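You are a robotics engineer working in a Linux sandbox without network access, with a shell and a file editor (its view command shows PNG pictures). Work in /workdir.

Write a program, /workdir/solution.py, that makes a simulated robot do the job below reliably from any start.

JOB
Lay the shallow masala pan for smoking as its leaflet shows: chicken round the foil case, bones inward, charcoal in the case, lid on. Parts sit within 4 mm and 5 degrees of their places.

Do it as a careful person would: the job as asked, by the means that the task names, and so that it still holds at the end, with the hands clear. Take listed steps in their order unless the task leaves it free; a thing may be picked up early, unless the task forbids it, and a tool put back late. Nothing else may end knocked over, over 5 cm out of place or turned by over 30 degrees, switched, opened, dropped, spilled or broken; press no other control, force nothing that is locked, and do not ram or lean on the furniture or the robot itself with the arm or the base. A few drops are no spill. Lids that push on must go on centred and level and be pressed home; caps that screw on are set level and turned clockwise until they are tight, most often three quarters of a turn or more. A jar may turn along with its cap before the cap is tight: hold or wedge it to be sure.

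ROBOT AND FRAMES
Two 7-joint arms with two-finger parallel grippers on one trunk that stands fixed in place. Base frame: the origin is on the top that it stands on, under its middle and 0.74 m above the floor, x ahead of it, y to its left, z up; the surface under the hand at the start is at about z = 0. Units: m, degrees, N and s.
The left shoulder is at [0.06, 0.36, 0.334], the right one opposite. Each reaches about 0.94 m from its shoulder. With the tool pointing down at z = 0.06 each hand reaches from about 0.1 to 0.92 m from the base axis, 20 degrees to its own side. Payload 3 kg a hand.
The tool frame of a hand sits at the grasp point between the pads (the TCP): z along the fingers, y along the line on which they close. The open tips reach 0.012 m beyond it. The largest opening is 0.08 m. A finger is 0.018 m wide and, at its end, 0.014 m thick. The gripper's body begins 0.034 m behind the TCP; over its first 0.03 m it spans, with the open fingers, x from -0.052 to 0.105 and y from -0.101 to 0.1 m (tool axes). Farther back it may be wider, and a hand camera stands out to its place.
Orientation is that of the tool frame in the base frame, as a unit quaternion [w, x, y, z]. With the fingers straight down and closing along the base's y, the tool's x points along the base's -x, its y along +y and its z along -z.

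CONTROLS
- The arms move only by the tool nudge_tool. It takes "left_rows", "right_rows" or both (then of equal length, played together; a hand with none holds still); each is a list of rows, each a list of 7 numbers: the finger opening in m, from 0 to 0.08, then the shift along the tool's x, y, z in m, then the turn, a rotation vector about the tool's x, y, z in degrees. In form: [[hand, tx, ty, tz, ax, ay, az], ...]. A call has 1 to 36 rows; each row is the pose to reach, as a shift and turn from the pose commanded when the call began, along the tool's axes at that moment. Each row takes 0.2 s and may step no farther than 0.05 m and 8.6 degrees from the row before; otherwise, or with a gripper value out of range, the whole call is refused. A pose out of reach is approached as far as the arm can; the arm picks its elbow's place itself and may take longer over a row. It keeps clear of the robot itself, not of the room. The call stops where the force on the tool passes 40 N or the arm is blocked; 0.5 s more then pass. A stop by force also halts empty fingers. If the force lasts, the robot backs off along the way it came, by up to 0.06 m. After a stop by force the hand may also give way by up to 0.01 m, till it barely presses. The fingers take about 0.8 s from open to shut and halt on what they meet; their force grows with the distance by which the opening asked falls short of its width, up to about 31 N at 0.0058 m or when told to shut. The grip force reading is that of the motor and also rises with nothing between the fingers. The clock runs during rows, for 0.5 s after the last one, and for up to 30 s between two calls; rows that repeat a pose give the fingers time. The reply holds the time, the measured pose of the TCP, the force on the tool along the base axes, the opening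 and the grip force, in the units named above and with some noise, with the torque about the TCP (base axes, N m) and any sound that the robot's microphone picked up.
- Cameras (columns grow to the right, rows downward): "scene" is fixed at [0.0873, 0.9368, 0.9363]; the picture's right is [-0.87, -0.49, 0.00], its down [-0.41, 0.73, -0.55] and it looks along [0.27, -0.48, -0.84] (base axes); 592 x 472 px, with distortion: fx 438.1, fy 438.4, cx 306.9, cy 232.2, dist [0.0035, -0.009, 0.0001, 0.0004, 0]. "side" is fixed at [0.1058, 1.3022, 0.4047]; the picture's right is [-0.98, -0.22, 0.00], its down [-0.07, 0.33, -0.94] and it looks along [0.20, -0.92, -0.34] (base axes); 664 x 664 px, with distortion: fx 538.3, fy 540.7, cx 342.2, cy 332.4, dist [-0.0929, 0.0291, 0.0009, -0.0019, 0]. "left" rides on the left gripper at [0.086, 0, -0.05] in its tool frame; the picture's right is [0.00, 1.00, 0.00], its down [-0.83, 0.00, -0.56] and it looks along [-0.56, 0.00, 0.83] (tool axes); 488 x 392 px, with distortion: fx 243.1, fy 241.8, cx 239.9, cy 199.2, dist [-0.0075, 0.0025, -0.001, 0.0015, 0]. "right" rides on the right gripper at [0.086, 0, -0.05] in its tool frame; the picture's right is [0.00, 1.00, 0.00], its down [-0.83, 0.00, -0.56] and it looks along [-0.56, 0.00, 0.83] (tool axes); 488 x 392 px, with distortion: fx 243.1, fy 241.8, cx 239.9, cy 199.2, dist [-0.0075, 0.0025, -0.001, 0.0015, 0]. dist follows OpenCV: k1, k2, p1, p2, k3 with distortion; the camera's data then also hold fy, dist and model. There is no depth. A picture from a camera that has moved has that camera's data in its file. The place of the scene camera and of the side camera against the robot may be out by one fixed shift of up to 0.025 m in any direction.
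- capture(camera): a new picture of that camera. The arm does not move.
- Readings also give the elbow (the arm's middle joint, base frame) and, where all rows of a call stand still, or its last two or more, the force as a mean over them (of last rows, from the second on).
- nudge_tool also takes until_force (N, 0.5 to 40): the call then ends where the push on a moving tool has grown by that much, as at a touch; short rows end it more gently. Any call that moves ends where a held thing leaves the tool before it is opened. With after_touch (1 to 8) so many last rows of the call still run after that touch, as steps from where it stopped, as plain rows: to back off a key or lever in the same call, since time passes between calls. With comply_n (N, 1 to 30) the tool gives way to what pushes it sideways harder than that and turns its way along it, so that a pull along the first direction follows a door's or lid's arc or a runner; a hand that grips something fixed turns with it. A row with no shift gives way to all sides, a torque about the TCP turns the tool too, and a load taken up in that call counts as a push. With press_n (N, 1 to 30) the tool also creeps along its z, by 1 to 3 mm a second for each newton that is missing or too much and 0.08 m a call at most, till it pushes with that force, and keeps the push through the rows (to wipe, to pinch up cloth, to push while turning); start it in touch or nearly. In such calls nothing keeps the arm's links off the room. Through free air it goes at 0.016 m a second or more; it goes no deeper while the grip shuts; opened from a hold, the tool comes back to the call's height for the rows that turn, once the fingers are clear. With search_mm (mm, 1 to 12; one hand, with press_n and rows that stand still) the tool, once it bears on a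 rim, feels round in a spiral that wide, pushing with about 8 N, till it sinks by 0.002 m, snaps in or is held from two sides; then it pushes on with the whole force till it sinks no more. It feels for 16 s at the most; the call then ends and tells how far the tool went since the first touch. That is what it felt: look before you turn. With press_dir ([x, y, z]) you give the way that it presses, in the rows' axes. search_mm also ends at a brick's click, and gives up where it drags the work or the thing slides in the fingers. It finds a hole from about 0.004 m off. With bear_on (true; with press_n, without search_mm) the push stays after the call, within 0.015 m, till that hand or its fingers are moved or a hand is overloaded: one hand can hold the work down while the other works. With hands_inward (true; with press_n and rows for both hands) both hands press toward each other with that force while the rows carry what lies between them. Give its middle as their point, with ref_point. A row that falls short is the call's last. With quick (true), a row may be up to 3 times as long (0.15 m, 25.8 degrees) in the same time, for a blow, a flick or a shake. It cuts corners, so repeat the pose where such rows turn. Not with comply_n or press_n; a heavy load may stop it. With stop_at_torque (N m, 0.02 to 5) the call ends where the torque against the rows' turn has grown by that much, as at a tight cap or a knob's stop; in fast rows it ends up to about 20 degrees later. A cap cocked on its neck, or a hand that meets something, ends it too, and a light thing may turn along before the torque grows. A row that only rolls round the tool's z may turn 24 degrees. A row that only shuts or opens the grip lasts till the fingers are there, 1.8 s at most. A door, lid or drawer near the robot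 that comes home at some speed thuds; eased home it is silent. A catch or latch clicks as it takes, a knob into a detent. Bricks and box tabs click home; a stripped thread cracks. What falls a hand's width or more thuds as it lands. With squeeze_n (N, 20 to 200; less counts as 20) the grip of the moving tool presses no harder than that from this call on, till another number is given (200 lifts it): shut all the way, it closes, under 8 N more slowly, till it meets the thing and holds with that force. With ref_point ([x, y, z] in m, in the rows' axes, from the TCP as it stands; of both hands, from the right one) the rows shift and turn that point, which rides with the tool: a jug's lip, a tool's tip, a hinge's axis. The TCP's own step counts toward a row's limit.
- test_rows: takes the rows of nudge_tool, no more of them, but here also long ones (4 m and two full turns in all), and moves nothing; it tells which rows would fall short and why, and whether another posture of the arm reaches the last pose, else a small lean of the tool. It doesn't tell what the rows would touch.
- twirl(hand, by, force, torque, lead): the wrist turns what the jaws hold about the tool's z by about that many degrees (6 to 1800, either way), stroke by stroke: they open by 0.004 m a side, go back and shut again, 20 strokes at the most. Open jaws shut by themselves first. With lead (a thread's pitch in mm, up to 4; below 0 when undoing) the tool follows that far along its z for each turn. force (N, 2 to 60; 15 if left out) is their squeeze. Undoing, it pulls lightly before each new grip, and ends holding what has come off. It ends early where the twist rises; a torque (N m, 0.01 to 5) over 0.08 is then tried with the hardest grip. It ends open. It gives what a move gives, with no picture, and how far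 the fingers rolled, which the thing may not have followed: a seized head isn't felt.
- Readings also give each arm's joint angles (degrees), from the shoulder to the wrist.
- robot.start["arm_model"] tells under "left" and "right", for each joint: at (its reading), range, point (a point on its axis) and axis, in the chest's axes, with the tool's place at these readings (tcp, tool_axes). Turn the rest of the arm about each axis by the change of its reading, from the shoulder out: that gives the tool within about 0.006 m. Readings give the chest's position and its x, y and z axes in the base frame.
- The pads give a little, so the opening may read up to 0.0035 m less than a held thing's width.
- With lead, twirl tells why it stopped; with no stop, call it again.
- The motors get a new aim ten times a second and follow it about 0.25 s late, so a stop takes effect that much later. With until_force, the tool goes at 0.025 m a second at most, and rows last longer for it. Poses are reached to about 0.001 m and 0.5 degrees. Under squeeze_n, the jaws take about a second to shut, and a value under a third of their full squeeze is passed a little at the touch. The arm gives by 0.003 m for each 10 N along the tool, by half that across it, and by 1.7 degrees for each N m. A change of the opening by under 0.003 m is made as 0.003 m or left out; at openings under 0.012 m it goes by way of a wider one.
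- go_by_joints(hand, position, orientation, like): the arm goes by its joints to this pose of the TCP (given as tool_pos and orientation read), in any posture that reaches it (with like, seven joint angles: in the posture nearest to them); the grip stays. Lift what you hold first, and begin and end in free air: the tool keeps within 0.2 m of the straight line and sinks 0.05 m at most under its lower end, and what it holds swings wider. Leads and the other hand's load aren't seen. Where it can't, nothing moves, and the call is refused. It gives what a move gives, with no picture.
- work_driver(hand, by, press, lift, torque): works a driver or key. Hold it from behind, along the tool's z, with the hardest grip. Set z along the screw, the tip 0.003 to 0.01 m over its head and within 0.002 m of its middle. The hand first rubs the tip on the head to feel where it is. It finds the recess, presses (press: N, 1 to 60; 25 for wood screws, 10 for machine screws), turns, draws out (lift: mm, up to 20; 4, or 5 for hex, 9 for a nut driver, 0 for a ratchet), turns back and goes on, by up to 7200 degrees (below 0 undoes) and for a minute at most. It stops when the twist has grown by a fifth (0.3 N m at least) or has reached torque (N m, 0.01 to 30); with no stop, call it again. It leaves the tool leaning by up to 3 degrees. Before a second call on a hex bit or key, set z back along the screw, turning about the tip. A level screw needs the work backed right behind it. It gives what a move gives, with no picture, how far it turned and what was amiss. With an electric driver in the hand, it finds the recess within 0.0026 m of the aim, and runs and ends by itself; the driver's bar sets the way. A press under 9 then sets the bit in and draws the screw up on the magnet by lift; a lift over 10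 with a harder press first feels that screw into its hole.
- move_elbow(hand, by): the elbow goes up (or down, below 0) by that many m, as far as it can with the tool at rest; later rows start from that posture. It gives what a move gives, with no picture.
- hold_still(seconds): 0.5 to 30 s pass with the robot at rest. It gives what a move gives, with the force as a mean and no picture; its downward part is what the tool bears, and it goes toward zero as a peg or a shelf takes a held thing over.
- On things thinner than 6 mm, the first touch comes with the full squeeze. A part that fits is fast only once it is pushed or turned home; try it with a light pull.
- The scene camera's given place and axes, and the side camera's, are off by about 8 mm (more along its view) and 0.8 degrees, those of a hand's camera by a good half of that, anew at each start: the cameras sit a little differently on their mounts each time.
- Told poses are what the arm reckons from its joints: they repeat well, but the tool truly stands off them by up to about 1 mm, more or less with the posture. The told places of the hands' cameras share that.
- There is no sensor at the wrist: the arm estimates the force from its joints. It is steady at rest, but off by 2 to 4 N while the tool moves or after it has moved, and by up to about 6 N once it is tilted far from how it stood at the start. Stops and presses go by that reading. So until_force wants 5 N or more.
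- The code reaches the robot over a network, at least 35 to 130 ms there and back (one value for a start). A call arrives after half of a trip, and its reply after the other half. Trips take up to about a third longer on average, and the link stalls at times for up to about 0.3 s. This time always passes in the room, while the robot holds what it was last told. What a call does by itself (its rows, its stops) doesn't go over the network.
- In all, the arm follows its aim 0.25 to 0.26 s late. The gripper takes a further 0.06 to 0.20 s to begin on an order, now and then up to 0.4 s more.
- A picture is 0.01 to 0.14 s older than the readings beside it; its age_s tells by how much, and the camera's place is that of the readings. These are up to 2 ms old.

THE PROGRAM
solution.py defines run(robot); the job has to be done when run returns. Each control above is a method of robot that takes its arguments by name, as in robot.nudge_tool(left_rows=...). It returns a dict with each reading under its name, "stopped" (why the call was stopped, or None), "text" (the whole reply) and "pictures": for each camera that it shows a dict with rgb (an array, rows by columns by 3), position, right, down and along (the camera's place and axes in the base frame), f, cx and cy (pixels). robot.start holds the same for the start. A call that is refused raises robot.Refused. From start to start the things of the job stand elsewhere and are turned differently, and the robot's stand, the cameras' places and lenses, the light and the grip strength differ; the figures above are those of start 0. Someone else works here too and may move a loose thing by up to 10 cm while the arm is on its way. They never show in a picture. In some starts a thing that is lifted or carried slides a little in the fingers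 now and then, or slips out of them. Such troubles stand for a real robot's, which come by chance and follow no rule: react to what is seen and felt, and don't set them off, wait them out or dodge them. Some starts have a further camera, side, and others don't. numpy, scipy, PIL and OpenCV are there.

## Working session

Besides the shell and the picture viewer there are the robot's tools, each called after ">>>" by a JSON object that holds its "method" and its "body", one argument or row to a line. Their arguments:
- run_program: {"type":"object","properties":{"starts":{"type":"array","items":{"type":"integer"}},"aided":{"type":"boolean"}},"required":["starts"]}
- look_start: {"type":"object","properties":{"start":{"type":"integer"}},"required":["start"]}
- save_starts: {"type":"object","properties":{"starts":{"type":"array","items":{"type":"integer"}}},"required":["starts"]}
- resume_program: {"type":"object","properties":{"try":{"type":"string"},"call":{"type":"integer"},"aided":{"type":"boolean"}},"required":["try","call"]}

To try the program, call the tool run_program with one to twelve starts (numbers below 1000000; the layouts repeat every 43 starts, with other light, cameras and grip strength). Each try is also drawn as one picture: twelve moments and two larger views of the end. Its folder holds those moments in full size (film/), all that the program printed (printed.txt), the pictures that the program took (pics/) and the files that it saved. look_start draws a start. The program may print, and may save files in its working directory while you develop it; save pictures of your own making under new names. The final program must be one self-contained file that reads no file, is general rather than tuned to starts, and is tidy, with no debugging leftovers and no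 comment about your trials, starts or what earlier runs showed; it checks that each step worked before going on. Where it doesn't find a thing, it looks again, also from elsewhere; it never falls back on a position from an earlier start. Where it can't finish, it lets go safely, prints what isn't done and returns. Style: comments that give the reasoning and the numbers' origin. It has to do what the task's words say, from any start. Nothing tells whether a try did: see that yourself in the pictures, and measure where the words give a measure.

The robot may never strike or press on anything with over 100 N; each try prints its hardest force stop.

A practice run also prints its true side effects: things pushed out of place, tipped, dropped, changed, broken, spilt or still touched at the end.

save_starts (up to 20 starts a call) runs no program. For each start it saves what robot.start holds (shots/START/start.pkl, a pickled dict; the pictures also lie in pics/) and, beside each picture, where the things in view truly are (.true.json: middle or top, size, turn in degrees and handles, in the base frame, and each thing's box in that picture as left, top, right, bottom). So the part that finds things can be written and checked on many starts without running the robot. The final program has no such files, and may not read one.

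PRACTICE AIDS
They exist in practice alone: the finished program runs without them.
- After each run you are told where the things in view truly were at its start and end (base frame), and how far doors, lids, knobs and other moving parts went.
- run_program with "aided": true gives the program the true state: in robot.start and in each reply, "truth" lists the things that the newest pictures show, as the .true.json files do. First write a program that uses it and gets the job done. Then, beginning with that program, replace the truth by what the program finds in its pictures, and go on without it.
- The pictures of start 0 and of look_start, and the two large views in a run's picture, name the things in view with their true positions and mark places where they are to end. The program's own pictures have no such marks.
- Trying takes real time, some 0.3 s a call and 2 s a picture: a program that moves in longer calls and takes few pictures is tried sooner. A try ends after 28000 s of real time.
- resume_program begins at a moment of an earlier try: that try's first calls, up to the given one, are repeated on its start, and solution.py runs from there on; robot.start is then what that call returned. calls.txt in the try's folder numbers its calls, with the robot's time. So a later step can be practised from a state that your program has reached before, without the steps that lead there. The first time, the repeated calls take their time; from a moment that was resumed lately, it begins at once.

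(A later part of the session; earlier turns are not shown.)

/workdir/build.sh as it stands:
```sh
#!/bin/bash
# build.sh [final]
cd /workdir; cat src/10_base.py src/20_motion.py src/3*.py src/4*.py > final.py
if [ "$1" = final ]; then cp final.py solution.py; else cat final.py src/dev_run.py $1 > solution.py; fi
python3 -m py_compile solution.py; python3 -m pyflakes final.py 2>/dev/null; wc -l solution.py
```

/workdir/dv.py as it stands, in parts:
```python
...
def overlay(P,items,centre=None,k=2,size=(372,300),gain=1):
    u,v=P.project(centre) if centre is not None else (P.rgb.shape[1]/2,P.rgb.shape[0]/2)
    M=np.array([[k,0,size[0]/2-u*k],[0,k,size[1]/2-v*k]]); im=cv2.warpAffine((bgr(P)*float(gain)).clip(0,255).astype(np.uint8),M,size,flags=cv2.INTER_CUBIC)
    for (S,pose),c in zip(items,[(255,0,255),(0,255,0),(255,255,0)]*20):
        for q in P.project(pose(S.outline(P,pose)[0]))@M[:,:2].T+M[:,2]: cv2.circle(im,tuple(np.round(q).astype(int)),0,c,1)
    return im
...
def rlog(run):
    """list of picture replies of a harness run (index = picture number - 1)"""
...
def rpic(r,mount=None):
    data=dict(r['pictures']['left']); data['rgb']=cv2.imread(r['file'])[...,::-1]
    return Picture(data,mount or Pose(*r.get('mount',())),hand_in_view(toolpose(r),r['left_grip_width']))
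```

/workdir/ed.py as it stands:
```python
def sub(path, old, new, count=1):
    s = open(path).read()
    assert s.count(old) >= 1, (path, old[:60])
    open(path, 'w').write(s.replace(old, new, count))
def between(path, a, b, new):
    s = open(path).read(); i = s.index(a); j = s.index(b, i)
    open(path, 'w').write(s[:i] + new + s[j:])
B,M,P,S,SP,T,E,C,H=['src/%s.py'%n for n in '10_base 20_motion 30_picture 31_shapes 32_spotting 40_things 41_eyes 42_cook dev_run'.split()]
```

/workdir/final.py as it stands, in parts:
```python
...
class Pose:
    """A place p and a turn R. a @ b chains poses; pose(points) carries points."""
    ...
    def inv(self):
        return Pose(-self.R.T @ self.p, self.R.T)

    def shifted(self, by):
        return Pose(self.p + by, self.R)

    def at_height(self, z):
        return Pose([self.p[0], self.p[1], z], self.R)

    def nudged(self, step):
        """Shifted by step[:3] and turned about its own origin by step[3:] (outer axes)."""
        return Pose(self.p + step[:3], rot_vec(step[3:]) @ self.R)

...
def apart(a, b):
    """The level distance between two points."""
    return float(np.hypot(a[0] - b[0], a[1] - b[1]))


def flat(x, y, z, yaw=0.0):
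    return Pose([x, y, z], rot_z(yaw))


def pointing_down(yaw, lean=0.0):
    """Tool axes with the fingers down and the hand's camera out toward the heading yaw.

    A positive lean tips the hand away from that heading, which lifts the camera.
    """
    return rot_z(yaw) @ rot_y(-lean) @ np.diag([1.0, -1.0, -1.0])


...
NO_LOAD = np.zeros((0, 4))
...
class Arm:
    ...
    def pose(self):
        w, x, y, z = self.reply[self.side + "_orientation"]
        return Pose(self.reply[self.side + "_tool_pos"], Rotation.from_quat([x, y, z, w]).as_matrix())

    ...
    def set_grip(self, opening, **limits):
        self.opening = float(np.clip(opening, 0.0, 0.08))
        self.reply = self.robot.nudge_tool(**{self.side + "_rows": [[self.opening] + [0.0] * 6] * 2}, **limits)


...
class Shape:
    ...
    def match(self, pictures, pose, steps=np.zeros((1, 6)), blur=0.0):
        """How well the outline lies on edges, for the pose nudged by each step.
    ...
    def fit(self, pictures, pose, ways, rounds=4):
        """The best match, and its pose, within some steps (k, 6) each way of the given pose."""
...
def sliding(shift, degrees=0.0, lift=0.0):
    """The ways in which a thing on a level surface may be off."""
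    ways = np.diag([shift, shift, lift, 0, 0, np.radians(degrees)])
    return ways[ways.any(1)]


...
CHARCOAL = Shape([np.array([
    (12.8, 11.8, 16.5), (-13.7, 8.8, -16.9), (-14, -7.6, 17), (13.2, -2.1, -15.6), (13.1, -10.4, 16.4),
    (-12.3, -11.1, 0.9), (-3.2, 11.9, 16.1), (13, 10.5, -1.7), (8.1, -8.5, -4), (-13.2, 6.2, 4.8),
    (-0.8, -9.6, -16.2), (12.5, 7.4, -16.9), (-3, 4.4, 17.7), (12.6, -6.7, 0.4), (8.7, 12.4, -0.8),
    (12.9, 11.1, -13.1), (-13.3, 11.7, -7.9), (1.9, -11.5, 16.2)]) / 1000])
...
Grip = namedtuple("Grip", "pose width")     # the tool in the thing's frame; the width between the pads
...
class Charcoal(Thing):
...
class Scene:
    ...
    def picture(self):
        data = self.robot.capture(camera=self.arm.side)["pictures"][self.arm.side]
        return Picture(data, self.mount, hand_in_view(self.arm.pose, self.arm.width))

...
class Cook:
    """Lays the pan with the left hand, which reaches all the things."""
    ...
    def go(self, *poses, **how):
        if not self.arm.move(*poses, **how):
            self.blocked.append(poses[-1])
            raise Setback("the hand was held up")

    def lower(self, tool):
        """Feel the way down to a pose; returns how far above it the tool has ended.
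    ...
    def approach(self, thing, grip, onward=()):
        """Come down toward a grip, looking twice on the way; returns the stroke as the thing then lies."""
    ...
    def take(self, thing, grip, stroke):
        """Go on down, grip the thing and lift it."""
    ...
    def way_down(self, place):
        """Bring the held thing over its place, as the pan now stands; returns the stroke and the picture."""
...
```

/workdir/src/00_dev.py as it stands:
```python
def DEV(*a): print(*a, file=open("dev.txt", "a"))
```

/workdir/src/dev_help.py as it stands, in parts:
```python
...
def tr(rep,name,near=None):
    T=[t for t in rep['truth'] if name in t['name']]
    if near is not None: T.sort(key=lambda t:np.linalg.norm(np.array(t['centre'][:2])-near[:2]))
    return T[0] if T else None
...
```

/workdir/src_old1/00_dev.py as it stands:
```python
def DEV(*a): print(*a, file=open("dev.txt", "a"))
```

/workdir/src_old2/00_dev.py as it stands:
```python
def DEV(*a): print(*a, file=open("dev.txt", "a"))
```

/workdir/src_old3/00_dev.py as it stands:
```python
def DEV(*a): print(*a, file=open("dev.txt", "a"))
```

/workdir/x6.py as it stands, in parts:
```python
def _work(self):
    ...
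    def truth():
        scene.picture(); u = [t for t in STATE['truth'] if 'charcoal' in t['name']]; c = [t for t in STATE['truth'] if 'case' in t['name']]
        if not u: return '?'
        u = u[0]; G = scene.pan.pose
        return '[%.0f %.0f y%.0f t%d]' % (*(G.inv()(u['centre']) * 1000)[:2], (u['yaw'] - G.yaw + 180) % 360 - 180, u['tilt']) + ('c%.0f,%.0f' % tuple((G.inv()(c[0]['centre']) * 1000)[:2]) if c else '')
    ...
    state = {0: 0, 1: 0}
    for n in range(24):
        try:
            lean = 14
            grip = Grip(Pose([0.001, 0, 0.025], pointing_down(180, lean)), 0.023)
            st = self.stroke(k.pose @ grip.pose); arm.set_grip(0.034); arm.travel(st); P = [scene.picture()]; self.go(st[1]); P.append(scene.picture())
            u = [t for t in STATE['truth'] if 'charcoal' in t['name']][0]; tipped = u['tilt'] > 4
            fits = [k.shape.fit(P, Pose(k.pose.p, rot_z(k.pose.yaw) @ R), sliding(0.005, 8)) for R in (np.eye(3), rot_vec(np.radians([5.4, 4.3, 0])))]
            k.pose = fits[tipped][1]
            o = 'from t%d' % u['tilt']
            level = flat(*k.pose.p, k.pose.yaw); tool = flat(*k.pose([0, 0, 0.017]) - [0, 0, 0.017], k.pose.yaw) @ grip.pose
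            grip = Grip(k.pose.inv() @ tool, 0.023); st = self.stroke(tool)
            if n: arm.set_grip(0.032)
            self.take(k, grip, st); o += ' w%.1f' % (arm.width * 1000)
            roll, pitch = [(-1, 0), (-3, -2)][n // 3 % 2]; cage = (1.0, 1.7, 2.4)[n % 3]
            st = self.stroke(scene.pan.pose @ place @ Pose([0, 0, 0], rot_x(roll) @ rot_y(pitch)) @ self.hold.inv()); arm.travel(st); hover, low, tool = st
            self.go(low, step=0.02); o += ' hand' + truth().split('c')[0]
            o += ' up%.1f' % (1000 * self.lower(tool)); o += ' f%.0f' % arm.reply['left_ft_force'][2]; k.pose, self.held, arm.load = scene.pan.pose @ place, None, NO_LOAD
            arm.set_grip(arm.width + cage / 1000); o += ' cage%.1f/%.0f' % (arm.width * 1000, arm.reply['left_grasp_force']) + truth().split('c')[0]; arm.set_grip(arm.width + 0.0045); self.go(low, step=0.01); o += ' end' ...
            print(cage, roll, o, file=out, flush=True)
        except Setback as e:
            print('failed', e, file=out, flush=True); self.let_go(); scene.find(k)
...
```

```bash
cd /workdir && cat > k13.py <<'EOF'
from dv import *
L=rlog('048_start6')
for r in L[40:48]:
    print(r['call'],r['left_tool_pos'],r['left_grip_width'],[(t['centre'],t['yaw'],t['tilt'],t['foot_top_z']) for t in r['truth'] if 'case' in t['name'] or 'charcoal' in t['name']])
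print([t for t in L[41]['truth'] if 'case' in t['name'] or 'charcoal' in t['name']])
for run in ('048_start6','048_start49'):
    L=rlog(run); print(run); o=[]
    for r in L[24:100]:
        c=tr(r,'case'); k=tr(r,'charcoal')
        if c and k: o.append('%s%.0f,%.0f'%('|' if r['left_tool_pos'][2]>0.14 else '',c['centre'][0]*1000-312,c['centre'][1]*1000-502))
    print(' '.join(o))
ims=[overlay(rpic(r),[],np.array([0.312,0.502,0.04]),4,(500,400),1.5) for r in rlog('048_start6')[42:46]]
cv2.imwrite('v/a.png',np.vstack([np.hstack(ims[:2]),np.hstack(ims[2:])]))
EOF
python3 k13.py
```

```text
226 [0.3117, 0.5018, 0.0528] 0.0248 [([0.314, 0.502, 0.022], 66.0, 0, [0.008, 0.037]), ([0.315, 0.502, 0.028], 6.0, 7, [0.009, 0.047])]
229 [0.3116, 0.5026, 0.0934] 0.029 [([0.314, 0.502, 0.023], 66.0, 0, [0.008, 0.037]), ([0.315, 0.502, 0.028], 6.0, 7, [0.009, 0.047])]
234 [0.3116, 0.5024, 0.1527] 0.034 [([0.314, 0.502, 0.023], 66.0, 0, [0.008, 0.037]), ([0.315, 0.502, 0.028], 6.0, 7, [0.009, 0.047])]
236 [0.3127, 0.5021, 0.0926] 0.034 [([0.314, 0.502, 0.023], 66.0, 0, [0.008, 0.037]), ([0.315, 0.502, 0.028], 6.0, 7, [0.009, 0.047])]
246 [0.31, 0.504, 0.0918] 0.0224 [([0.314, 0.498, 0.023], 64.0, 0, [0.008, 0.037]), ([0.312, 0.5, 0.068], 6.0, 7, [0.049, 0.087])]
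250 [0.3106, 0.5045, 0.0541] 0.0234 [([0.314, 0.498, 0.023], 65.0, 0, [0.008, 0.037]), ([0.314, 0.501, 0.029], 5.0, 4, [0.011, 0.046])]
253 [0.31, 0.5033, 0.092] 0.0274 [([0.314, 0.499, 0.023], 65.0, 0, [0.008, 0.037]), ([0.316, 0.499, 0.028], 4.0, 7, [0.009, 0.047])]
258 [0.3119, 0.5025, 0.1527] 0.0343 [([0.314, 0.499, 0.023], 65.0, 0, [0.008, 0.037]), ([0.316, 0.499, 0.028], 4.0, 7, [0.009, 0.047])]
[{'name': 'pleated foil case', 'centre': [0.314, 0.502, 0.023], 'size': [0.064, 0.064, 0.029], 'yaw': 66.0, 'tilt': 0, 'foot_top_z': [0.008, 0.037]}, {'name': 'charcoal chunk', 'centre': [0.315, 0.502, 0.028], 'size': [0.027, 0.024, 0.034], 'yaw': 6.0, 'tilt': 7, 'foot_top_z': [0.009, 0.047]}]
048_start6
1,-1 1,-1 1,-1 |1,-1 1,-1 1,-1 1,-1 1,-1 |1,-1 1,-1 1,-1 2,-1 2,-1 |2,-1 2,-1 2,-1 2,0 2,0 |2,0 2,0 2,-4 2,-4 2,-3 |2,-3 2,-3 2,-5 3,-6 3,-5 |3,-5 3,-5 3,-7 4,-8 4,-7 |4,-7 4,-7 4,-8 3,-8 3,-8 |3,-8 3,-8 3,-9 3,-9 3,-9 |3,-9 3,-9 5,-11 3,-8 3,-7 |3,-7 3,-7 3,-9 3,-10 3,-9 |3,-9 3,-9 3,-9 2,-5 2,-5 |2,-5 2,-5 2,-7 3,-9 3,-8 |3,-8 3,-8 3,-11 3,-7 3,-7 |3,-7 3,-7 3,-7 3,-7 3,-6 |3,-6 3,-6 3,-6
048_start49
1,1 1,1 2,3 2,3 |2,3 2,3 2,3 2,3 2,3 |2,3 2,3 2,3 2,3 2,3 |2,3 2,3 2,3 3,4 3,4 |3,4 3,4 3,4 3,4 3,4 |3,4 3,4 3,4 3,4 3,4 |3,4 3,4 3,4 3,4 3,4 |3,4 3,4 3,4 3,5 3,5 |3,5 3,5 3,5 3,5 3,5 |3,5 3,5 3,4 3,7 3,7 |3,7 3,7 3,6 3,6 3,6 |3,6 3,6 3,6 3,6 3,6 |3,6 3,6 3,6 3,7 3,7 |3,7 3,7 3,7 3,8 3,8 |3,8 3,8 3,8 4,8 4,8 |4,8 4,8
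```

View /workdir/v/a.png

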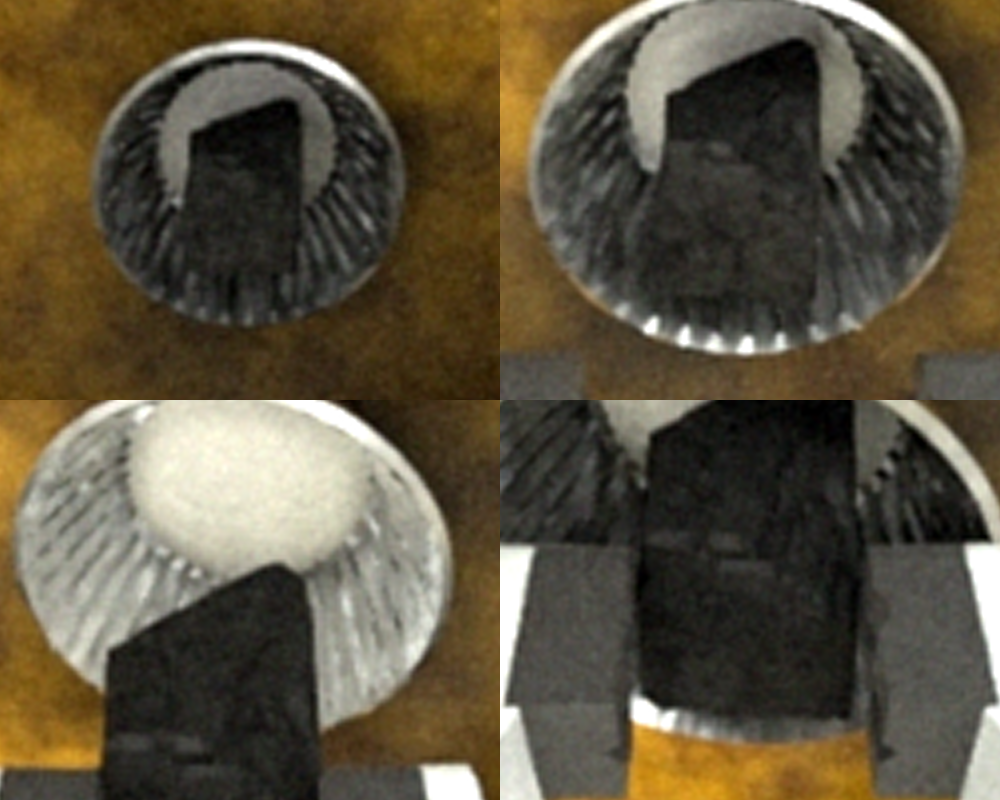

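```bash
cd /workdir && python3 - <<'EOF'
from ed import *
sub('x6.py',"roll, pitch = [(-1, 0), (-3, -2)][n // 3 % 2]; cage = (1.0, 1.7, 2.4)[n % 3]","roll, pitch = -1, 0; cage = (1.5, 4)[n // 3 % 2]; push = (1.5, 2.5, 3.5)[n % 3] + (cage > 2) * 1.8")
sub('x6.py',"arm.set_grip(arm.width + 0.0045); self.go(low, step=0.01)","away = -k.pose.R @ Charcoal.TIPS; p0 = arm.pose; self.go(p0.shifted(push / 1000 * away + [0, 0, 0.0003]), step=0.0007); o += ' moved%s' % ((arm.pose.p - p0.p) * 1000).round(1) + truth().split('c')[0]; arm.set_grip(arm.width + 0.0045); self.go(arm.pose.shifted([0, 0, 0.04]), step=0.01)")
sub('x6.py',"print(cage, roll, o,","print(cage, push, o,")
sub('x6.py',"if n: arm.set_grip(0.032)","pass")
sub('x6.py',"+ truth().split('c')[0]\n            o += ' up","+ truth()\n            o += ' up")
sub('x6.py',"k.pose = fits[tipped][1]","k.pose = fits[tipped][1]; k.pose = k.pose.shifted(k.pose.R[:, 0] * 0.0012 * (n > 0))")
EOF
./build.sh x6.py
```

```text
1651 solution.py
```

>>> {"method": "run_program", "body": {
  "starts": [6,49],
  "aided": true
}}

```text
start 6: the program ran to its end; ended at 761 s after 740 calls; force stops 0; side effects: none; picture: runs/049_start6/film.png
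truly, at the start (base frame, m): shallow masala pan middle [0.312, 0.502, 0.038], turned 5.0 degrees; marinated drumstick middle [0.243, 0.866, 0.019], turned 1.0 degrees; marinated drumstick middle [0.249, 0.798, 0.019], turned 1.0 degrees; marinated thigh chunk middle [0.254, 0.73, 0.02], turned 1.0 degrees; marinated drumstick middle [0.341, 0.874, 0.019], turned 5.0 degrees; marinated drumstick middle [0.346, 0.806, 0.019], turned 5.0 degrees; marinated thigh chunk middle [0.351, 0.738, 0.02], turned 5.0 degrees; marinated drumstick middle [0.439, 0.882, 0.019], turned 9.0 degrees; marinated drumstick middle [0.444, 0.815, 0.019], turned 9.0 degrees; marinated thigh chunk middle [0.449, 0.747, 0.02], turned 9.0 degrees; pleated foil case middle [0.676, 0.266, 0.015], turned 11.0 degrees; charcoal chunk middle [0.499, 0.149, 0.012], turned 53.0 degrees; domed pan lid middle [0.263, 0.184, 0.029], turned 92.0 degrees; green tikka cube middle [0.446, -0.005, 0.026], turned -83.0 degrees; green tikka cube middle [0.446, -0.075, 0.026], turned -97.0 degrees; green tikka cube middle [0.446, -0.145, 0.026], turned -90.0 degrees
truly, at the end (base frame, m): shallow masala pan middle [0.312, 0.502, 0.038], turned 5.0 degrees; marinated drumstick middle [0.243, 0.866, 0.019], turned 1.0 degrees; marinated drumstick middle [0.249, 0.798, 0.019], turned 1.0 degrees; marinated thigh chunk middle [0.254, 0.73, 0.02], turned 1.0 degrees; marinated drumstick middle [0.341, 0.874, 0.019], turned 5.0 degrees; marinated drumstick middle [0.346, 0.806, 0.019], turned 5.0 degrees; marinated thigh chunk middle [0.351, 0.738, 0.02], turned 5.0 degrees; marinated drumstick middle [0.439, 0.882, 0.019], turned 9.0 degrees; marinated drumstick middle [0.444, 0.815, 0.019], turned 9.0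 degrees; marinated thigh chunk middle [0.449, 0.747, 0.02], turned 9.0 degrees; pleated foil case middle [0.31, 0.496, 0.023], turned -157.0 degrees; charcoal chunk middle [0.312, 0.501, 0.028], turned 6.0 degrees; domed pan lid middle [0.263, 0.184, 0.029], turned 92.0 degrees; steel chicken tray middle [0.345, 0.805, 0.006], turned -85.0 degrees; smoking leaflet middle [0.624, 0.713, 0.133], turned -91.0 degrees; chilli cup middle [0.245, -0.79, 0.021], turned -90.0 degrees
truly, parts that move: light switch rocker turns from -7 (shut) to 7 (open) degrees: 7 at the start, 7 to 7 on the way, 7 at the end

start 49: the program ran to its end; ended at 816 s after 738 calls; force stops 0; side effects: none; picture: runs/049_start49/film.png
truly, at the start (base frame, m): shallow masala pan middle [0.312, 0.502, 0.038], turned 5.0 degrees; marinated drumstick middle [0.243, 0.866, 0.019], turned 1.0 degrees; marinated drumstick middle [0.249, 0.798, 0.019], turned 1.0 degrees; marinated thigh chunk middle [0.254, 0.73, 0.02], turned 1.0 degrees; marinated drumstick middle [0.341, 0.874, 0.019], turned 5.0 degrees; marinated drumstick middle [0.346, 0.806, 0.019], turned 5.0 degrees; marinated thigh chunk middle [0.351, 0.738, 0.02], turned 5.0 degrees; marinated drumstick middle [0.439, 0.882, 0.019], turned 9.0 degrees; marinated drumstick middle [0.444, 0.815, 0.019], turned 9.0 degrees; marinated thigh chunk middle [0.449, 0.747, 0.02], turned 9.0 degrees; pleated foil case middle [0.676, 0.266, 0.015], turned 11.0 degrees; charcoal chunk middle [0.499, 0.149, 0.012], turned 53.0 degrees; domed pan lid middle [0.263, 0.184, 0.029], turned 92.0 degrees; green tikka cube middle [0.446, -0.005, 0.026], turned -83.0 degrees; green tikka cube middle [0.446, -0.075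, 0.026], turned -97.0 degrees; green tikka cube middle [0.446, -0.145, 0.026], turned -90.0 degrees
truly, at the end (base frame, m): shallow masala pan middle [0.312, 0.502, 0.038], turned 5.0 degrees; marinated drumstick middle [0.243, 0.866, 0.019], turned 1.0 degrees; marinated drumstick middle [0.249, 0.798, 0.019], turned 1.0 degrees; marinated thigh chunk middle [0.254, 0.73, 0.02], turned 1.0 degrees; marinated drumstick middle [0.341, 0.874, 0.019], turned 5.0 degrees; marinated drumstick middle [0.346, 0.806, 0.019], turned 5.0 degrees; marinated thigh chunk middle [0.351, 0.738, 0.02], turned 5.0 degrees; marinated drumstick middle [0.439, 0.882, 0.019], turned 9.0 degrees; marinated drumstick middle [0.444, 0.815, 0.019], turned 9.0 degrees; marinated thigh chunk middle [0.449, 0.747, 0.02], turned 9.0 degrees; pleated foil case middle [0.315, 0.511, 0.023], turned -157.0 degrees; charcoal chunk middle [0.311, 0.503, 0.028], turned 3.0 degrees; domed pan lid middle [0.263, 0.184, 0.029], turned 92.0 degrees; steel chicken tray middle [0.345, 0.805, 0.006], turned -85.0 degrees; smoking leaflet middle [0.624, 0.713, 0.133], turned -91.0 degrees; chilli cup middle [0.245, -0.79, 0.021], turned -90.0 degrees
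truly, parts that move: light switch rocker turns from -7 (shut) to 7 (open) degrees: 7 at the start, 7 to 7 on the way, 7 at the end
```

```bash
cd /workdir && cat runs/049*/x.txt | sed -E 's/  */ /g; s/ w2[0-9.]+//; s/ f[0-9]+//; s/\/[0-9]//; s/ y-?[0-9]+//g' | sort -k1,2n -s
```

```text
1.5 1.5 from t7 hand[0 -0 t1]c3,0 up0.5 cage24.1[1 1 t1] moved[-0.4 1.1 -0.3][1 1 t0] end[2 -2 t7]c3,1
1.5 2.5 from t7 hand[-0 -1 t1]c3,0 up0.6 cage24.3[2 0 t5] moved[-1.8 1.2 -0.3][1 2 t1] end[1 2 t0]c4,3
1.5 3.5 from t0 hand[-1 -0 t0]c4,3 up0.5 cage23.4[-1 -0 t0] moved[-2.2 1.7 -0.4][-3 2 t0] end[-3 3 t0]c3,3
1.5 1.5 from t7 hand[1 -1 t1]c5,5 up-0.3 cage23.6[-1 -1 t0] moved[-0.4 0.8 0.1][-1 -0 t0] end[-2 -0 t0]c4,5
1.5 2.5 from t0 hand[0 -0 t1]c4,5 up0.0 cage23.4[-1 -0 t1] moved[-2. 1.2 -0.3][-3 1 t0] end[-3 1 t0]c4,5
1.5 3.5 from t0 hand[0 -0 t2]c4,5 up0.0 cage23.4[0 -0 t0] moved[-2.3 1.8 0. ][-2 2 t0] end[0 1 t7]c4,6
1.5 1.5 from t0 hand[-1 -0 t1]c4,6 up0.0 cage23.4[-1 -0 t1] moved[-2. 1.3 0. ][-3 1 t1] end[-2 -1 t7]c4,6
1.5 2.5 from t7 hand[-0 -1 t1]c4,6 up0.1 cage23.6[-1 1 t0] moved[-1.6 0.8 -0.1][-2 2 t0] end[-1 -0 t7]c4,6
1.5 3.5 from t7 hand[-1 -1 t1]c4,5 up-0.2 cage23.6[-1 1 t0] moved[-2.5 1.9 -0.1][-3 3 t0] end[-4 2 t0]c4,5
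1.5 1.5 from t0 hand[-1 -0 t2]c4,7 up0.4 cage23.4[0 -0 t2] moved[-0.2 0.6 -0.1][-1 -0 t2] end[1 -2 t7]c4,7
1.5 2.5 from t7 hand[0 -0 t1]c4,6 up0.1 cage24.3[0 -0 t0] moved[-1.9 1.1 -0.2][-1 1 t1] end[1 -1 t7]c4,6
1.5 3.5 from t7 hand[-0 -1 t1]c4,6 up0.3 cage23.6[0 -0 t0] moved[-2.6 2.2 0.1][-3 2 t0] end[-3 2 t0]c4,6
1.5 1.5 from t0 hand[1 -1 t1]c2,-1 up0.5 cage24.4[0 1 t0] moved[-1.3 0.5 -0.1][0 1 t0] end[0 1 t0]c2,-1
1.5 2.5 from t0 hand[-1 -1 t1]c2,-1 up0.2 cage24.4[-1 0 t0] moved[-1.5 1.8 0.1][-2 1 t2] end[0 -1 t7]c2,-1
1.5 3.5 from t7 hand[-1 -1 t1]c1,-3 up0.2 cage24.4[0 0 t1] moved[-3.6 1.4 0.2][-2 1 t2] end[0 0 t7]c1,-2
1.5 1.5 from t0 hand[0 0 t5]c1,-4 up0.2 cage24.4[1 1 t7] moved[-1.4 0.7 0.1][1 1 t5] end[1 1 t7]c2,-2
1.5 2.5 from t7 hand[-1 -1 t2]c2,-5 up-0.0 cage24.4[-1 0 t0] moved[-1.6 1.9 0.1][-1 1 t1] end[0 -1 t7]c2,-4
1.5 3.5 from t7 hand[0 -1 t2]c2,-6 up0.4 cage24.4[1 0 t3] moved[-2.6 1.1 1. ][0 1 t0] end[0 1 t0]c2,-4
1.5 1.5 from t7 hand[-1 -1 t2]c1,-6 up0.5 cage24.4[-1 -1 t0] moved[-1.2 0.7 0. ][-1 0 t1] end[0 -2 t7]c1,-6
1.5 2.5 from t7 hand[-1 -2 t1]c1,-7 up0.3 cage24.4[2 -1 t1] moved[-2.4 0.2 0.2][0 -1 t2] end[0 -1 t0]c1,-7
1.5 3.5 from t0 hand[0 0 t2]c1,-8 up0.5 cage24.4[0 -1 t0] moved[-2.6 2. 0.7][-2 1 t1] end[0 -1 t7]c-1,-6
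1.5 1.5 from t0 hand[0 0 t2]c-3,-7 up0.3 cage24.4[0 0 t3] moved[-1.3 0.7 -0.3][-1 0 t0] end[-1 0 t0]c-2,-7
1.5 2.5 from t0 hand[0 0 t5]c-2,-7 up0.3 cage24.4[0 1 t7] moved[-1.9 1.1 0.3][0 2 t6] end[1 2 t7]c-1,-4
1.5 3.5 from t7 hand[-2 -1 t2]c-2,-7 up0.4 cage24.4[1 -1 t0] moved[-3. 2.4 -0.4][0 0 t4] end[0 -1 t0]c-1,-8
4 3.3 from t0 hand[0 -0 t1]c3,3 up0.2 cage26.2[0 -0 t0] moved[-2.8 2.6 0. ][0 1 t2] end[0 -0 t0]c3,3
4 4.3 from t0 hand[0 -0 t2]c3,3 up0.1 cage26.2[0 -0 t0] moved[-3. 3.4 1. ][-1 1 t4] end[-1 -0 t0]c3,3
4 5.3 from t0 hand[0 -0 t1]c3,3 up0.0 cage26.2[0 1 t0] moved[-4.9 3.6 1.1][0 2 t1] end[1 -0 t7]c5,5
4 3.3 from t7 hand[0 -0 t1]c4,7 up0.8 cage26.2[-1 -0 t0] moved[-2.5 2. 1. ][-1 1 t1] end[-0 -1 t7]c4,7
4 4.3 from t7 hand[0 -0 t1]c4,6 up-0.1 cage26.4[0 -0 t0] moved[-4.1 2.7 -0.2][0 1 t2] end[0 -0 t0]c4,6
4 5.3 from t0 hand[1 -0 t2]c4,6 up0.6 cage26.2[1 -0 t0] moved[-4.3 2.8 -0.1][0 2 t2] end[0 1 t0]c4,6
4 3.3 from t0 hand[-0 -1 t2]c4,5 up0.2 cage26.2[-0 -1 t0] moved[-2.6 1.9 0. ][0 -0 t2] end[1 -2 t7]c4,5
4 4.3 from t7 hand[0 -0 t1]c4,5 up0.1 cage26.2[-0 -1 t3] moved[-3.2 3.2 -0.4][-1 1 t3] end[0 -0 t0]c4,5
4 5.3 from t0 hand[0 -0 t1]c4,5 up-0.1 cage26.2[-1 1 t0] moved[-3.1 3.7 0.1][-1 2 t2] end[-1 1 t0]c4,7
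4 3.3 from t0 hand[-1 -0 t1]c4,6 up0.0 cage26.2[0 1 t0] moved[-2.5 2.2 -0.4][0 1 t0] end[0 1 t0]c4,8
4 4.3 from t0 hand[1 -0 t2]c4,8 up0.2 cage26.2[0 -0 t0] moved[-3.3 1.9 0.4][0 1 t2] end[0 -0 t0]c4,8
4 5.3 from t0 hand[-0 -1 t2]c4,8 up0.1 cage26.2[0 -0 t0] moved[-4.4 3. -0.3][-1 2 t4] end[0 1 t0]c5,8
4 3.3 from t7 hand[-1 -2 t2]c-0,-5 up0.4 cage26.4[0 -1 t4] moved[-2.3 1.4 0.4][-2 0 t2] end[0 0 t7]c-0,-3
4 4.3 from t7 hand[-0 -3 t3]c-0,-5 up0.7 cage26.4[0 -1 t2] moved[-3.3 2.6 -0.1][-2 1 t8] end[1 0 t0]c-0,-4
4 5.3 from t0 hand[0 1 t3]c-0,-4 up0.2 cage26.4[1 -1 t6] moved[-3.9 3.2 0.3][-1 1 t1] end[-1 1 t0]c-0,-4
4 3.3 from t0 hand[-1 -1 t2]c2,-4 up0.1 cage26.4[-1 0 t0] moved[-2.8 2.7 0.6][-1 1 t1] end[-1 1 t0]c2,-4
4 4.3 from t0 hand[0 1 t3]c2,-4 up0.5 cage26.4[0 -1 t6] moved[-3.7 2.6 -0.3][-1 0 t0] end[-1 0 t0]c2,-4
4 5.3 from t0 hand[-1 -1 t1]c2,-4 up0.4 cage26.4[-1 0 t0] moved[-3.3 3.4 0.1][-1 1 t2] end[0 -1 t7]c2,-3
4 3.3 from t7 hand[-1 -2 t2]c-1,-7 up0.5 cage26.4[0 0 t0] moved[-2.6 1.2 -0.2][-1 0 t0] end[0 -1 t7]c-1,-7
4 4.3 from t7 hand[-1 -2 t2]c-3,-10 up0.3 cage26.4[-1 -3 t3] moved[-4. 2.7 0.2][-4 -0 t6] end[-2 -4 t7]c-5,-8
4 5.3 from t7 hand[-1 -2 t2]c-5,-10 up0.5 cage26.4[-1 -1 t0] moved[-3. 3. -0.2][-2 0 t2] end[-2 -1 t0]c-3,-7
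4 3.3 from t0 hand[0 0 t2]c-1,-8 up0.0 cage26.4[1 1 t0] moved[-2.7 1.5 0.1][1 1 t0] end[1 1 t0]c-0,-7
4 4.3 from t0 hand[-1 0 t2]c-0,-7 up0.4 cage26.4[-1 0 t0] moved[-3.3 2.3 -0.5][-1 1 t0] end[-1 1 t0]c-1,-6
4 5.3 from t0 hand[0 0 t3]c-1,-6 up0.1 cage26.4[1 -1 t6] moved[-4.4 3.2 0. ][-1 1 t1] end[1 -1 t7]c-1,-6
```

```bash
cd /workdir && python3 - <<'EOF'
s=open('x6.py').read()
i=s.index("    rng = ")
s=s[:i]+'''    grip = Grip(Pose([0.002, 0, 0.025], pointing_down(180, 14)), 0.023)
    self.take(k, grip, self.approach(k, grip)); hover, low, tool = self.way_down(place.shifted([-0.001, 0, 0]))[0]
    self.go(low, step=0.02); self.lower(tool); arm.load = NO_LOAD; arm.set_grip(0.031)
    G = scene.pan.pose.R; away = -G @ Charcoal.TIPS; home = arm.pose.at_height(tool.p[2] + 0.0005)
    def state():
        scene.picture(); u = [t for t in STATE['truth'] if 'charcoal' in t['name']][0]; return u['tilt'], np.array(u['centre']) + away * 0.0003 * u['tilt']
    t, c0 = state(); print('first', truth(), file=out); c = c0
    slack = (0.031 - 0.0232) / 2 / 0.66
    variants = [(over, step, d) for step in (1.0, 0.3, 0.1) for over in (0.3, 1.3) for d in ('diag', 'y')]
    for n in range(60):
        over, step, d = variants[n % 12]
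        here = home.shifted((c - c0) * [1, 1, 0])
        if t < 4 or away @ (c - c0) > 0.001:
            self.go(here.shifted(-away * (slack + 0.0025 + max(0, away @ (c - c0)) * 2)), step=0.002); self.go(here, step=0.002); t, c = state(); here = home.shifted((c - c0) * [1, 1, 0])
        o = 't%d' % t
        self.go(here.shifted(away * (slack - 0.003)), step=0.002); self.go(here.shifted(away * (slack + over / 1000)), step=0.0007)
        o += ' over%.1f' % (1000 * (away @ (arm.pose.p - here.p) - slack)) + truth().split('c')[0]
        self.go(arm.pose.shifted(-away * 0.0035 if d == 'diag' else -G[:, 1] * 0.0025), step=step / 1000)
        self.go(here, step=0.001); t, c = state()
        print(step, over, d, o, 'end t%d' % t, truth() if n % 6 == 0 else '', file=out, flush=True)
Cook.work = _work
'''
open('x7.py','w').write(s)
EOF
./build.sh x7.py
```

```text
1647 solution.py
```

>>> {"method": "run_program", "body": {
  "starts": [6,49],
  "aided": true
}}

```text
start 6: the program ran to its end; ended at 834 s after 644 calls; force stops 0; side effects: none; picture: runs/050_start6/film.png
truly, at the start (base frame, m): shallow masala pan middle [0.312, 0.502, 0.038], turned 5.0 degrees; marinated drumstick middle [0.243, 0.866, 0.019], turned 1.0 degrees; marinated drumstick middle [0.249, 0.798, 0.019], turned 1.0 degrees; marinated thigh chunk middle [0.254, 0.73, 0.02], turned 1.0 degrees; marinated drumstick middle [0.341, 0.874, 0.019], turned 5.0 degrees; marinated drumstick middle [0.346, 0.806, 0.019], turned 5.0 degrees; marinated thigh chunk middle [0.351, 0.738, 0.02], turned 5.0 degrees; marinated drumstick middle [0.439, 0.882, 0.019], turned 9.0 degrees; marinated drumstick middle [0.444, 0.815, 0.019], turned 9.0 degrees; marinated thigh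 chunk middle [0.449, 0.747, 0.02], turned 9.0 degrees; pleated foil case middle [0.676, 0.266, 0.015], turned 11.0 degrees; charcoal chunk middle [0.499, 0.149, 0.012], turned 53.0 degrees; domed pan lid middle [0.263, 0.184, 0.029], turned 92.0 degrees; green tikka cube middle [0.446, -0.005, 0.026], turned -83.0 degrees; green tikka cube middle [0.446, -0.075, 0.026], turned -97.0 degrees; green tikka cube middle [0.446, -0.145, 0.026], turned -90.0 degrees
truly, at the end (base frame, m): shallow masala pan middle [0.312, 0.502, 0.038], turned 5.0 degrees; marinated drumstick middle [0.243, 0.866, 0.019], turned 1.0 degrees; marinated drumstick middle [0.249, 0.798, 0.019], turned 1.0 degrees; marinated thigh chunk middle [0.254, 0.73, 0.02], turned 1.0 degrees; marinated drumstick middle [0.341, 0.874, 0.019], turned 5.0 degrees; marinated drumstick middle [0.346, 0.806, 0.019], turned 5.0 degrees; marinated thigh chunk middle [0.351, 0.738, 0.02], turned 5.0 degrees; marinated drumstick middle [0.439, 0.882, 0.019], turned 9.0 degrees; marinated drumstick middle [0.444, 0.815, 0.019], turned 9.0 degrees; marinated thigh chunk middle [0.449, 0.747, 0.02], turned 9.0 degrees; pleated foil case middle [0.317, 0.509, 0.023], turned -159.0 degrees; charcoal chunk middle [0.322, 0.506, 0.028], turned 6.0 degrees; domed pan lid middle [0.263, 0.184, 0.029], turned 92.0 degrees; steel chicken tray middle [0.345, 0.805, 0.006], turned -85.0 degrees; smoking leaflet middle [0.624, 0.713, 0.133], turned -91.0 degrees; chilli cup middle [0.245, -0.79, 0.021], turned -90.0 degrees
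truly, parts that move: light switch rocker turns from -7 (shut) to 7 (open) degrees: 7 at the start, 7 to 7 on the way, 7 at the end

start 49: the program ran to its end; ended at 1009 s after 711 calls; force stops 0; side effects: none; picture: runs/050_start49/film.png
truly, at the start (base frame, m): shallow masala pan middle [0.312, 0.502, 0.038], turned 5.0 degrees; marinated drumstick middle [0.243, 0.866, 0.019], turned 1.0 degrees; marinated drumstick middle [0.249, 0.798, 0.019], turned 1.0 degrees; marinated thigh chunk middle [0.254, 0.73, 0.02], turned 1.0 degrees; marinated drumstick middle [0.341, 0.874, 0.019], turned 5.0 degrees; marinated drumstick middle [0.346, 0.806, 0.019], turned 5.0 degrees; marinated thigh chunk middle [0.351, 0.738, 0.02], turned 5.0 degrees; marinated drumstick middle [0.439, 0.882, 0.019], turned 9.0 degrees; marinated drumstick middle [0.444, 0.815, 0.019], turned 9.0 degrees; marinated thigh chunk middle [0.449, 0.747, 0.02], turned 9.0 degrees; pleated foil case middle [0.676, 0.266, 0.015], turned 11.0 degrees; charcoal chunk middle [0.499, 0.149, 0.012], turned 53.0 degrees; domed pan lid middle [0.263, 0.184, 0.029], turned 92.0 degrees; green tikka cube middle [0.446, -0.005, 0.026], turned -83.0 degrees; green tikka cube middle [0.446, -0.075, 0.026], turned -97.0 degrees; green tikka cube middle [0.446, -0.145, 0.026], turned -90.0 degrees
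truly, at the end (base frame, m): shallow masala pan middle [0.312, 0.502, 0.038], turned 5.0 degrees; marinated drumstick middle [0.243, 0.866, 0.019], turned 1.0 degrees; marinated drumstick middle [0.249, 0.798, 0.019], turned 1.0 degrees; marinated thigh chunk middle [0.254, 0.73, 0.02], turned 1.0 degrees; marinated drumstick middle [0.341, 0.874, 0.019], turned 5.0 degrees; marinated drumstick middle [0.346, 0.806, 0.019], turned 5.0 degrees; marinated thigh chunk middle [0.351, 0.738, 0.02], turned 5.0 degrees; marinated drumstick middle [0.439, 0.882, 0.019], turned 9.0 degrees; marinated drumstick middle [0.444, 0.815, 0.019], turned 9.0 degrees; marinated thigh chunk middle [0.449, 0.747, 0.02], turned 9.0 degrees; pleated foil case middle [0.316, 0.505, 0.023], turned -160.0 degrees; charcoal chunk middle [0.312, 0.509, 0.028], turned 4.0 degrees; domed pan lid middle [0.263, 0.184, 0.029], turned 92.0 degrees; steel chicken tray middle [0.345, 0.805, 0.006], turned -85.0 degrees; smoking leaflet middle [0.624, 0.713, 0.133], turned -91.0 degrees; chilli cup middle [0.245, -0.79, 0.021], turned -90.0 degrees
truly, parts that move: light switch rocker turns from -7 (shut) to 7 (open) degrees: 7 at the start, 7 to 7 on the way, 7 at the end
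```

```bash
cd /workdir && cat > k14.py <<'EOF'
import glob,re,collections,sys
D=collections.defaultdict(list)
for f in sorted(glob.glob('runs/%s*/x.txt'%sys.argv[1])):
    L=open(f).read().splitlines(); print(L[0],[l.split('end')[1][3:] for l in L[1:] if 'c' in l.split('end')[1]])
    for l in L[1:]:
        m=re.match(r'(\S+ \S+ \S+) t(\d+) over(\S+)\[.* t(\d+)\] end t(\d+)',l); D[m[1]].append('%s>%s>%s'%(m[2],m[4],m[5]))
for k,v in D.items(): print(k,' '.join(v))
EOF
python3 k14.py 050
```

```text
first [-0 -0 y0 t0]c2,0 [' [-0 -0 y0 t0]c2,0', ' [-1 3 y-2 t0]c2,0', ' [-1 3 y-2 t0]c3,-1', ' [-1 3 y-1 t0]c3,-1', ' [-0 3 y-1 t0]c3,-1', ' [-0 4 y-1 t0]c4,-1', ' [1 4 y-1 t0]c4,0', ' [1 4 y-2 t0]c4,-1', ' [1 5 y-1 t0]c4,0', ' [1 6 y-2 t0]c5,1']
first [2 -1 y-1 t7]c2,0 [' [1 0 y-1 t0]c2,0', ' [2 1 y0 t0]c2,1', ' [3 1 y-2 t0]c3,2', ' [5 -0 y0 t7]c3,3', ' [6 1 y2 t7]c4,4', ' [8 2 y1 t7]c4,5', ' [8 2 y1 t7]c5,5', ' [8 3 y1 t0]c5,5', ' [10 1 y2 t7]c6,6', ' [10 3 y2 t0]c7,6']
1.0 0.3 diag 7>1>0 7>0>0 7>0>0 7>0>0 7>2>0 7>0>0 7>0>0 7>3>7 7>4>7 7>5>7
1.0 0.3 y 7>0>0 6>0>0 7>1>0 6>0>0 7>1>0 7>3>7 7>0>0 7>0>0 7>0>0 7>3>7
1.0 1.3 diag 7>3>0 6>1>0 6>0>0 6>1>0 7>2>0 7>0>0 7>0>0 7>2>2 7>0>0 7>0>0
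1.0 1.3 y 5>2>0 6>1>0 6>1>0 6>2>0 6>2>0 7>0>0 7>0>0 7>0>0 7>0>0 7>0>0
0.3 0.3 diag 7>0>0 7>1>0 6>0>0 7>0>0 5>2>0 7>3>7 7>0>0 7>4>7 7>4>7 7>3>7
0.3 0.3 y 7>0>0 5>1>0 5>1>0 3>1>0 7>1>0 7>0>0 7>4>7 7>2>2 7>3>7 7>0>0
0.3 1.3 diag 7>3>0 7>2>0 6>2>0 6>0>0 7>0>0 7>0>0 7>3>7 7>2>7 7>0>0 7>0>0
0.3 1.3 y 7>3>0 6>2>0 7>2>0 7>1>0 7>1>0 7>0>0 7>2>7 7>0>0 7>0>0 7>0>0
0.1 0.3 diag 5>1>0 6>1>0 7>0>0 6>0>0 7>1>0 7>3>7 7>4>7 7>0>0 7>4>7 7>4>7
0.1 0.3 y 7>1>0 6>2>0 6>0>0 7>1>0 5>2>0 7>4>7 7>3>7 7>4>7 7>3>7 7>0>0
0.1 1.3 diag 0>1>0 6>1>0 6>1>0 7>1>0 7>3>0 7>1>0 7>0>0 7>0>0 7>0>0 7>0>0
0.1 1.3 y 5>1>0 6>2>0 4>4>0 6>1>0 5>3>0 7>0>0 7>0>0 7>0>0 7>0>0 7>0>0
```

```bash
cd /workdir && cat > k15.py <<'EOF'
from dv import *
import collections
def rock(P,pose,shift=0.003,deg=5):
    ax=np.cross([0,0,1],pose.R@Charcoal.TIPS)*np.radians(7)
    ways=np.vstack([sliding(shift,deg),np.r_[0,0,0,ax]])
    m,p=CHARCOAL.fit(P,pose,ways)
    return m,p,np.degrees(np.arcsin(p.R[:,2]@(pose.R@Charcoal.TIPS)))
def rock2(P,pose,shift=0.003,deg=5):
    ax=np.cross([0,0,1],pose.R@Charcoal.TIPS)
    f=[CHARCOAL.fit(P,pose.nudged(np.r_[0,0,0,ax*np.radians(t)]),sliding(shift,deg)) for t in (-2,7)]
    return f[1][0]/f[0][0]
if __name__=='__main__':
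  for run in sys.argv[1:]:
    L=rlog(run); R=collections.defaultdict(list)
    for a,b in zip(L[1:],L[2:]):
        k=tr(b,'charcoal'); ka=tr(a,'charcoal')
        if not k or not ka or k['tilt']>10 or k['tilt']!=ka['tilt'] or b['left_grip_width']<0.027 or a['left_grip_width']<0.027: continue
        za,zb=a['left_tool_pos'][2],b['left_tool_pos'][2]
        if max(za,zb)>0.17 or abs(abs(za-zb)-0.06)>0.006 or apart(b['left_tool_pos'],k['centre'])>0.03 or apart(a['left_tool_pos'],k['centre'])>0.03: continue
        key=('case' if k['centre'][2]>0.025 else 'top',k['tilt'])
        if len(R[key])>=9: continue
        P=[rpic(a),rpic(b)]; pose=flat(*k['centre'],k['yaw']); m,p,t=rock(P,pose)
        R[key].append('%.1f/%.2f'%(t,rock2(P,pose)))
    for k in sorted(R): print(run,k,' '.join(R[k]))
EOF
python3 k15.py 047_start6 047_start49 043_start48 043_start49 043_start50 043_start52 043_start53; ls runs | tail -60 | tr '\n' ' '
```

```text
047_start6 ('case', 0) -2.6/0.85 -1.7/0.86 -3.5/0.79 -3.5/0.82 -5.4/0.78 -4.9/0.81 -5.6/0.81 -1.8/0.85 -6.4/0.83
047_start6 ('case', 7) 3.0/1.09 3.8/1.10 3.0/1.07 1.8/1.09 2.1/1.04 1.6/1.06 2.7/1.10 4.1/1.09 3.2/1.04
047_start6 ('top', 0) -2.6/0.70 -0.9/0.90
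047_start49 ('case', 0) -4.1/0.76 -5.0/0.69 -5.1/0.67 -5.2/0.71 -1.8/0.78 -1.7/0.75 -4.3/0.72 -4.1/0.74 -3.8/0.73
047_start49 ('case', 7) 4.3/1.10 2.6/0.98 3.1/1.10 0.5/0.96 1.6/0.97 2.7/0.97 4.3/1.07 1.9/0.99 3.1/1.08
047_start49 ('top', 7) 3.0/1.06 3.0/1.08
043_start48 ('case', 0) -2.5/0.75
043_start48 ('top', 0) -1.4/0.67 -2.4/0.65
043_start49 ('case', 7) 1.6/0.98 4.7/1.24 5.6/1.49 5.3/1.34 4.8/1.25
043_start49 ('top', 7) 3.8/1.13 3.7/1.11
043_start50 ('top', 0) -1.6/0.71 -2.5/0.64
043_start52 ('top', 0) -1.5/0.73 -1.2/0.70
043_start53 ('case', 7) 2.4/0.96
043_start53 ('top', 0) -1.2/0.66 -1.4/0.70
026_start176 026_start179 026_start187 026_start189 026_start201 026_start204 026_start205 026_start208 026_start212 027_start11 028_start11 028_start3 029_start11 030_start11 030_start14 030_start29 030_start5 031_start11 032_start11 033_start11 034_start11 035_start11 036_start11 036_start3 037_start11 038_start12 038_start15 039_start48 039_start49 039_start50 039_start51 039_start52 039_start53 040_start49 040_start52 041_start49 041_start52 042_start49 042_start52 043_start48 043_start49 043_start50 043_start51 043_start52 043_start53 044_start48 044_start49 044_start53 045_start10 045_start6 046_start10 046_start6 047_start49 047_start6 048_start49 048_start6 049_start49 049_start6 050_start49 050_start6 
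```

```bash
cd /workdir && cat > k16.py <<'EOF'
from dv import *
import collections
def pairs(runs,most=6):
  out=[]
  for run in runs:
    try: L=rlog(run)
    except Exception as e: continue
    R=collections.Counter()
    for a,b in zip(L[1:],L[2:]):
        k=tr(b,'charcoal'); ka=tr(a,'charcoal')
        if not k or not ka or k['tilt'] not in (0,7) or k['tilt']!=ka['tilt'] or b['left_grip_width']<0.027 or a['left_grip_width']<0.027 or k['centre'][2]>0.03: continue
        za,zb=a['left_tool_pos'][2],b['left_tool_pos'][2]
        if max(za,zb)>0.17 or abs(abs(za-zb)-0.06)>0.006 or apart(b['left_tool_pos'],k['centre'])>0.03 or apart(a['left_tool_pos'],k['centre'])>0.03: continue
        key=('case' if k['centre'][2]>0.025 else 'top',k['tilt'])
        R[key]+=1
        if R[key]<=most: out.append((run,key,k,[rpic(a),rpic(b)]))
  return out
import os
RUNS=[r for r in sorted(os.listdir('runs')) if r[:3] in('039','040','041','042','043','046','047','049')]
if __name__=='__main__':
  D=pairs(RUNS,4); E=collections.defaultdict(list)
  for run,key,k,P in D:
    T0=flat(*k['centre'],k['yaw']); m,p=CHARCOAL.fit(P,T0,np.diag([0.003,0.003,0,0.1,0.1,0.08])[[0,1,3,4,5]])
    e=T0.inv()@p; E[key].append(np.r_[e.p[:2]*1000,Rotation.from_matrix(e.R).as_rotvec(degrees=True),m,(P[0].pose.p-T0.p)@T0.R[:,0]*100,(P[0].pose.p-T0.p)@T0.R[:,1]*100])
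  for k,v in E.items():
    v=np.array(v); print(k,len(v),v.mean(0).round(1),v.std(0).round(1))
    if k[0]=='top': print(v.round(1))
EOF
python3 k16.py
```

```text
pictures 48 log 0
pictures 48 log 0
pictures 60 log 0
pictures 60 log 0
pictures 54 log 0
pictures 54 log 0
('top', 0) 12 [-0.1  0.2  0.8 -1.1  1.7  1.7 -1.4  7.9] [0.9 0.9 3.  0.3 0.9 0.1 2.9 3.9]
[[-0.4 -1.5 -3.5 -0.8  2.5  1.7 -0.  10.4]
 [-0.2 -0.5 -2.3 -1.2  1.5  1.7 -0.3  8.4]
 [ 0.5  1.4  6.8 -0.9  2.3  1.6  0.3 10.3]
 [ 0.4  1.3 -2.2 -1.1  1.2  1.8 -0.2  8.3]
 [-0.6  0.6  4.7 -1.2  2.1  1.7 -0.1 10.1]
 [-1.   1.2 -0.9 -0.8  0.5  1.8 -0.3  8.3]
 [ 1.4 -0.4 -0.2 -0.9  1.7  1.5 -0.  10.3]
 [ 1.7  0.7 -0.2 -1.3  1.   1.6 -0.2  8. ]
 [ 0.1  0.3  2.5 -1.1  2.   1.4 -0.  11. ]
 [-1.3 -0.2  3.2 -0.7  2.6  1.7 -7.8 -0.4]
 [-0.5  0.3  2.4 -1.1  3.2  1.6 -0.1 10.7]
 [-1.3 -0.9 -0.4 -2.  -0.3  1.8 -7.8 -0.8]]
('case', 0) 21 [-1.3 -0.5 -1.  -4.9  0.7  1.  -7.2  0.8] [0.6 0.7 1.2 1.4 1.5 0.1 1.8 1.9]
('top', 7) 8 [ 0.1  0.4  1.5  2.7  0.9  1.8 -2.3  6.5] [1.  1.  3.3 0.4 3.1 0.1 3.7 5.3]
[[ 0.  -0.6  7.   2.9  2.2  1.7  0.4 11. ]
 [ 0.3  0.6  3.1  2.3  1.5  1.9  0.6  8.4]
 [ 0.   0.1 -2.6  2.6  4.5  1.6 -0.  11.1]
 [-1.2 -1.4  4.1  3.5 -2.6  1.8 -6.9 -1.1]
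 [ 1.5  2.1 -2.7  2.7  4.   1.6  0.8 11.1]
 [-0.9  0.4  2.1  2.2 -3.5  2.  -7.   0.2]
 [ 1.7  1.5 -1.5  3.1  3.6  1.7  0.9 10.9]
 [-0.9  0.4  2.5  2.2 -2.5  1.9 -7.1  0.2]]
('case', 7) 25 [-1.  -0.7  2.9 -1.2 -0.3  1.  -6.3  0.5] [0.9 1.  2.2 2.4 1.7 0.1 3.  2.8]
```

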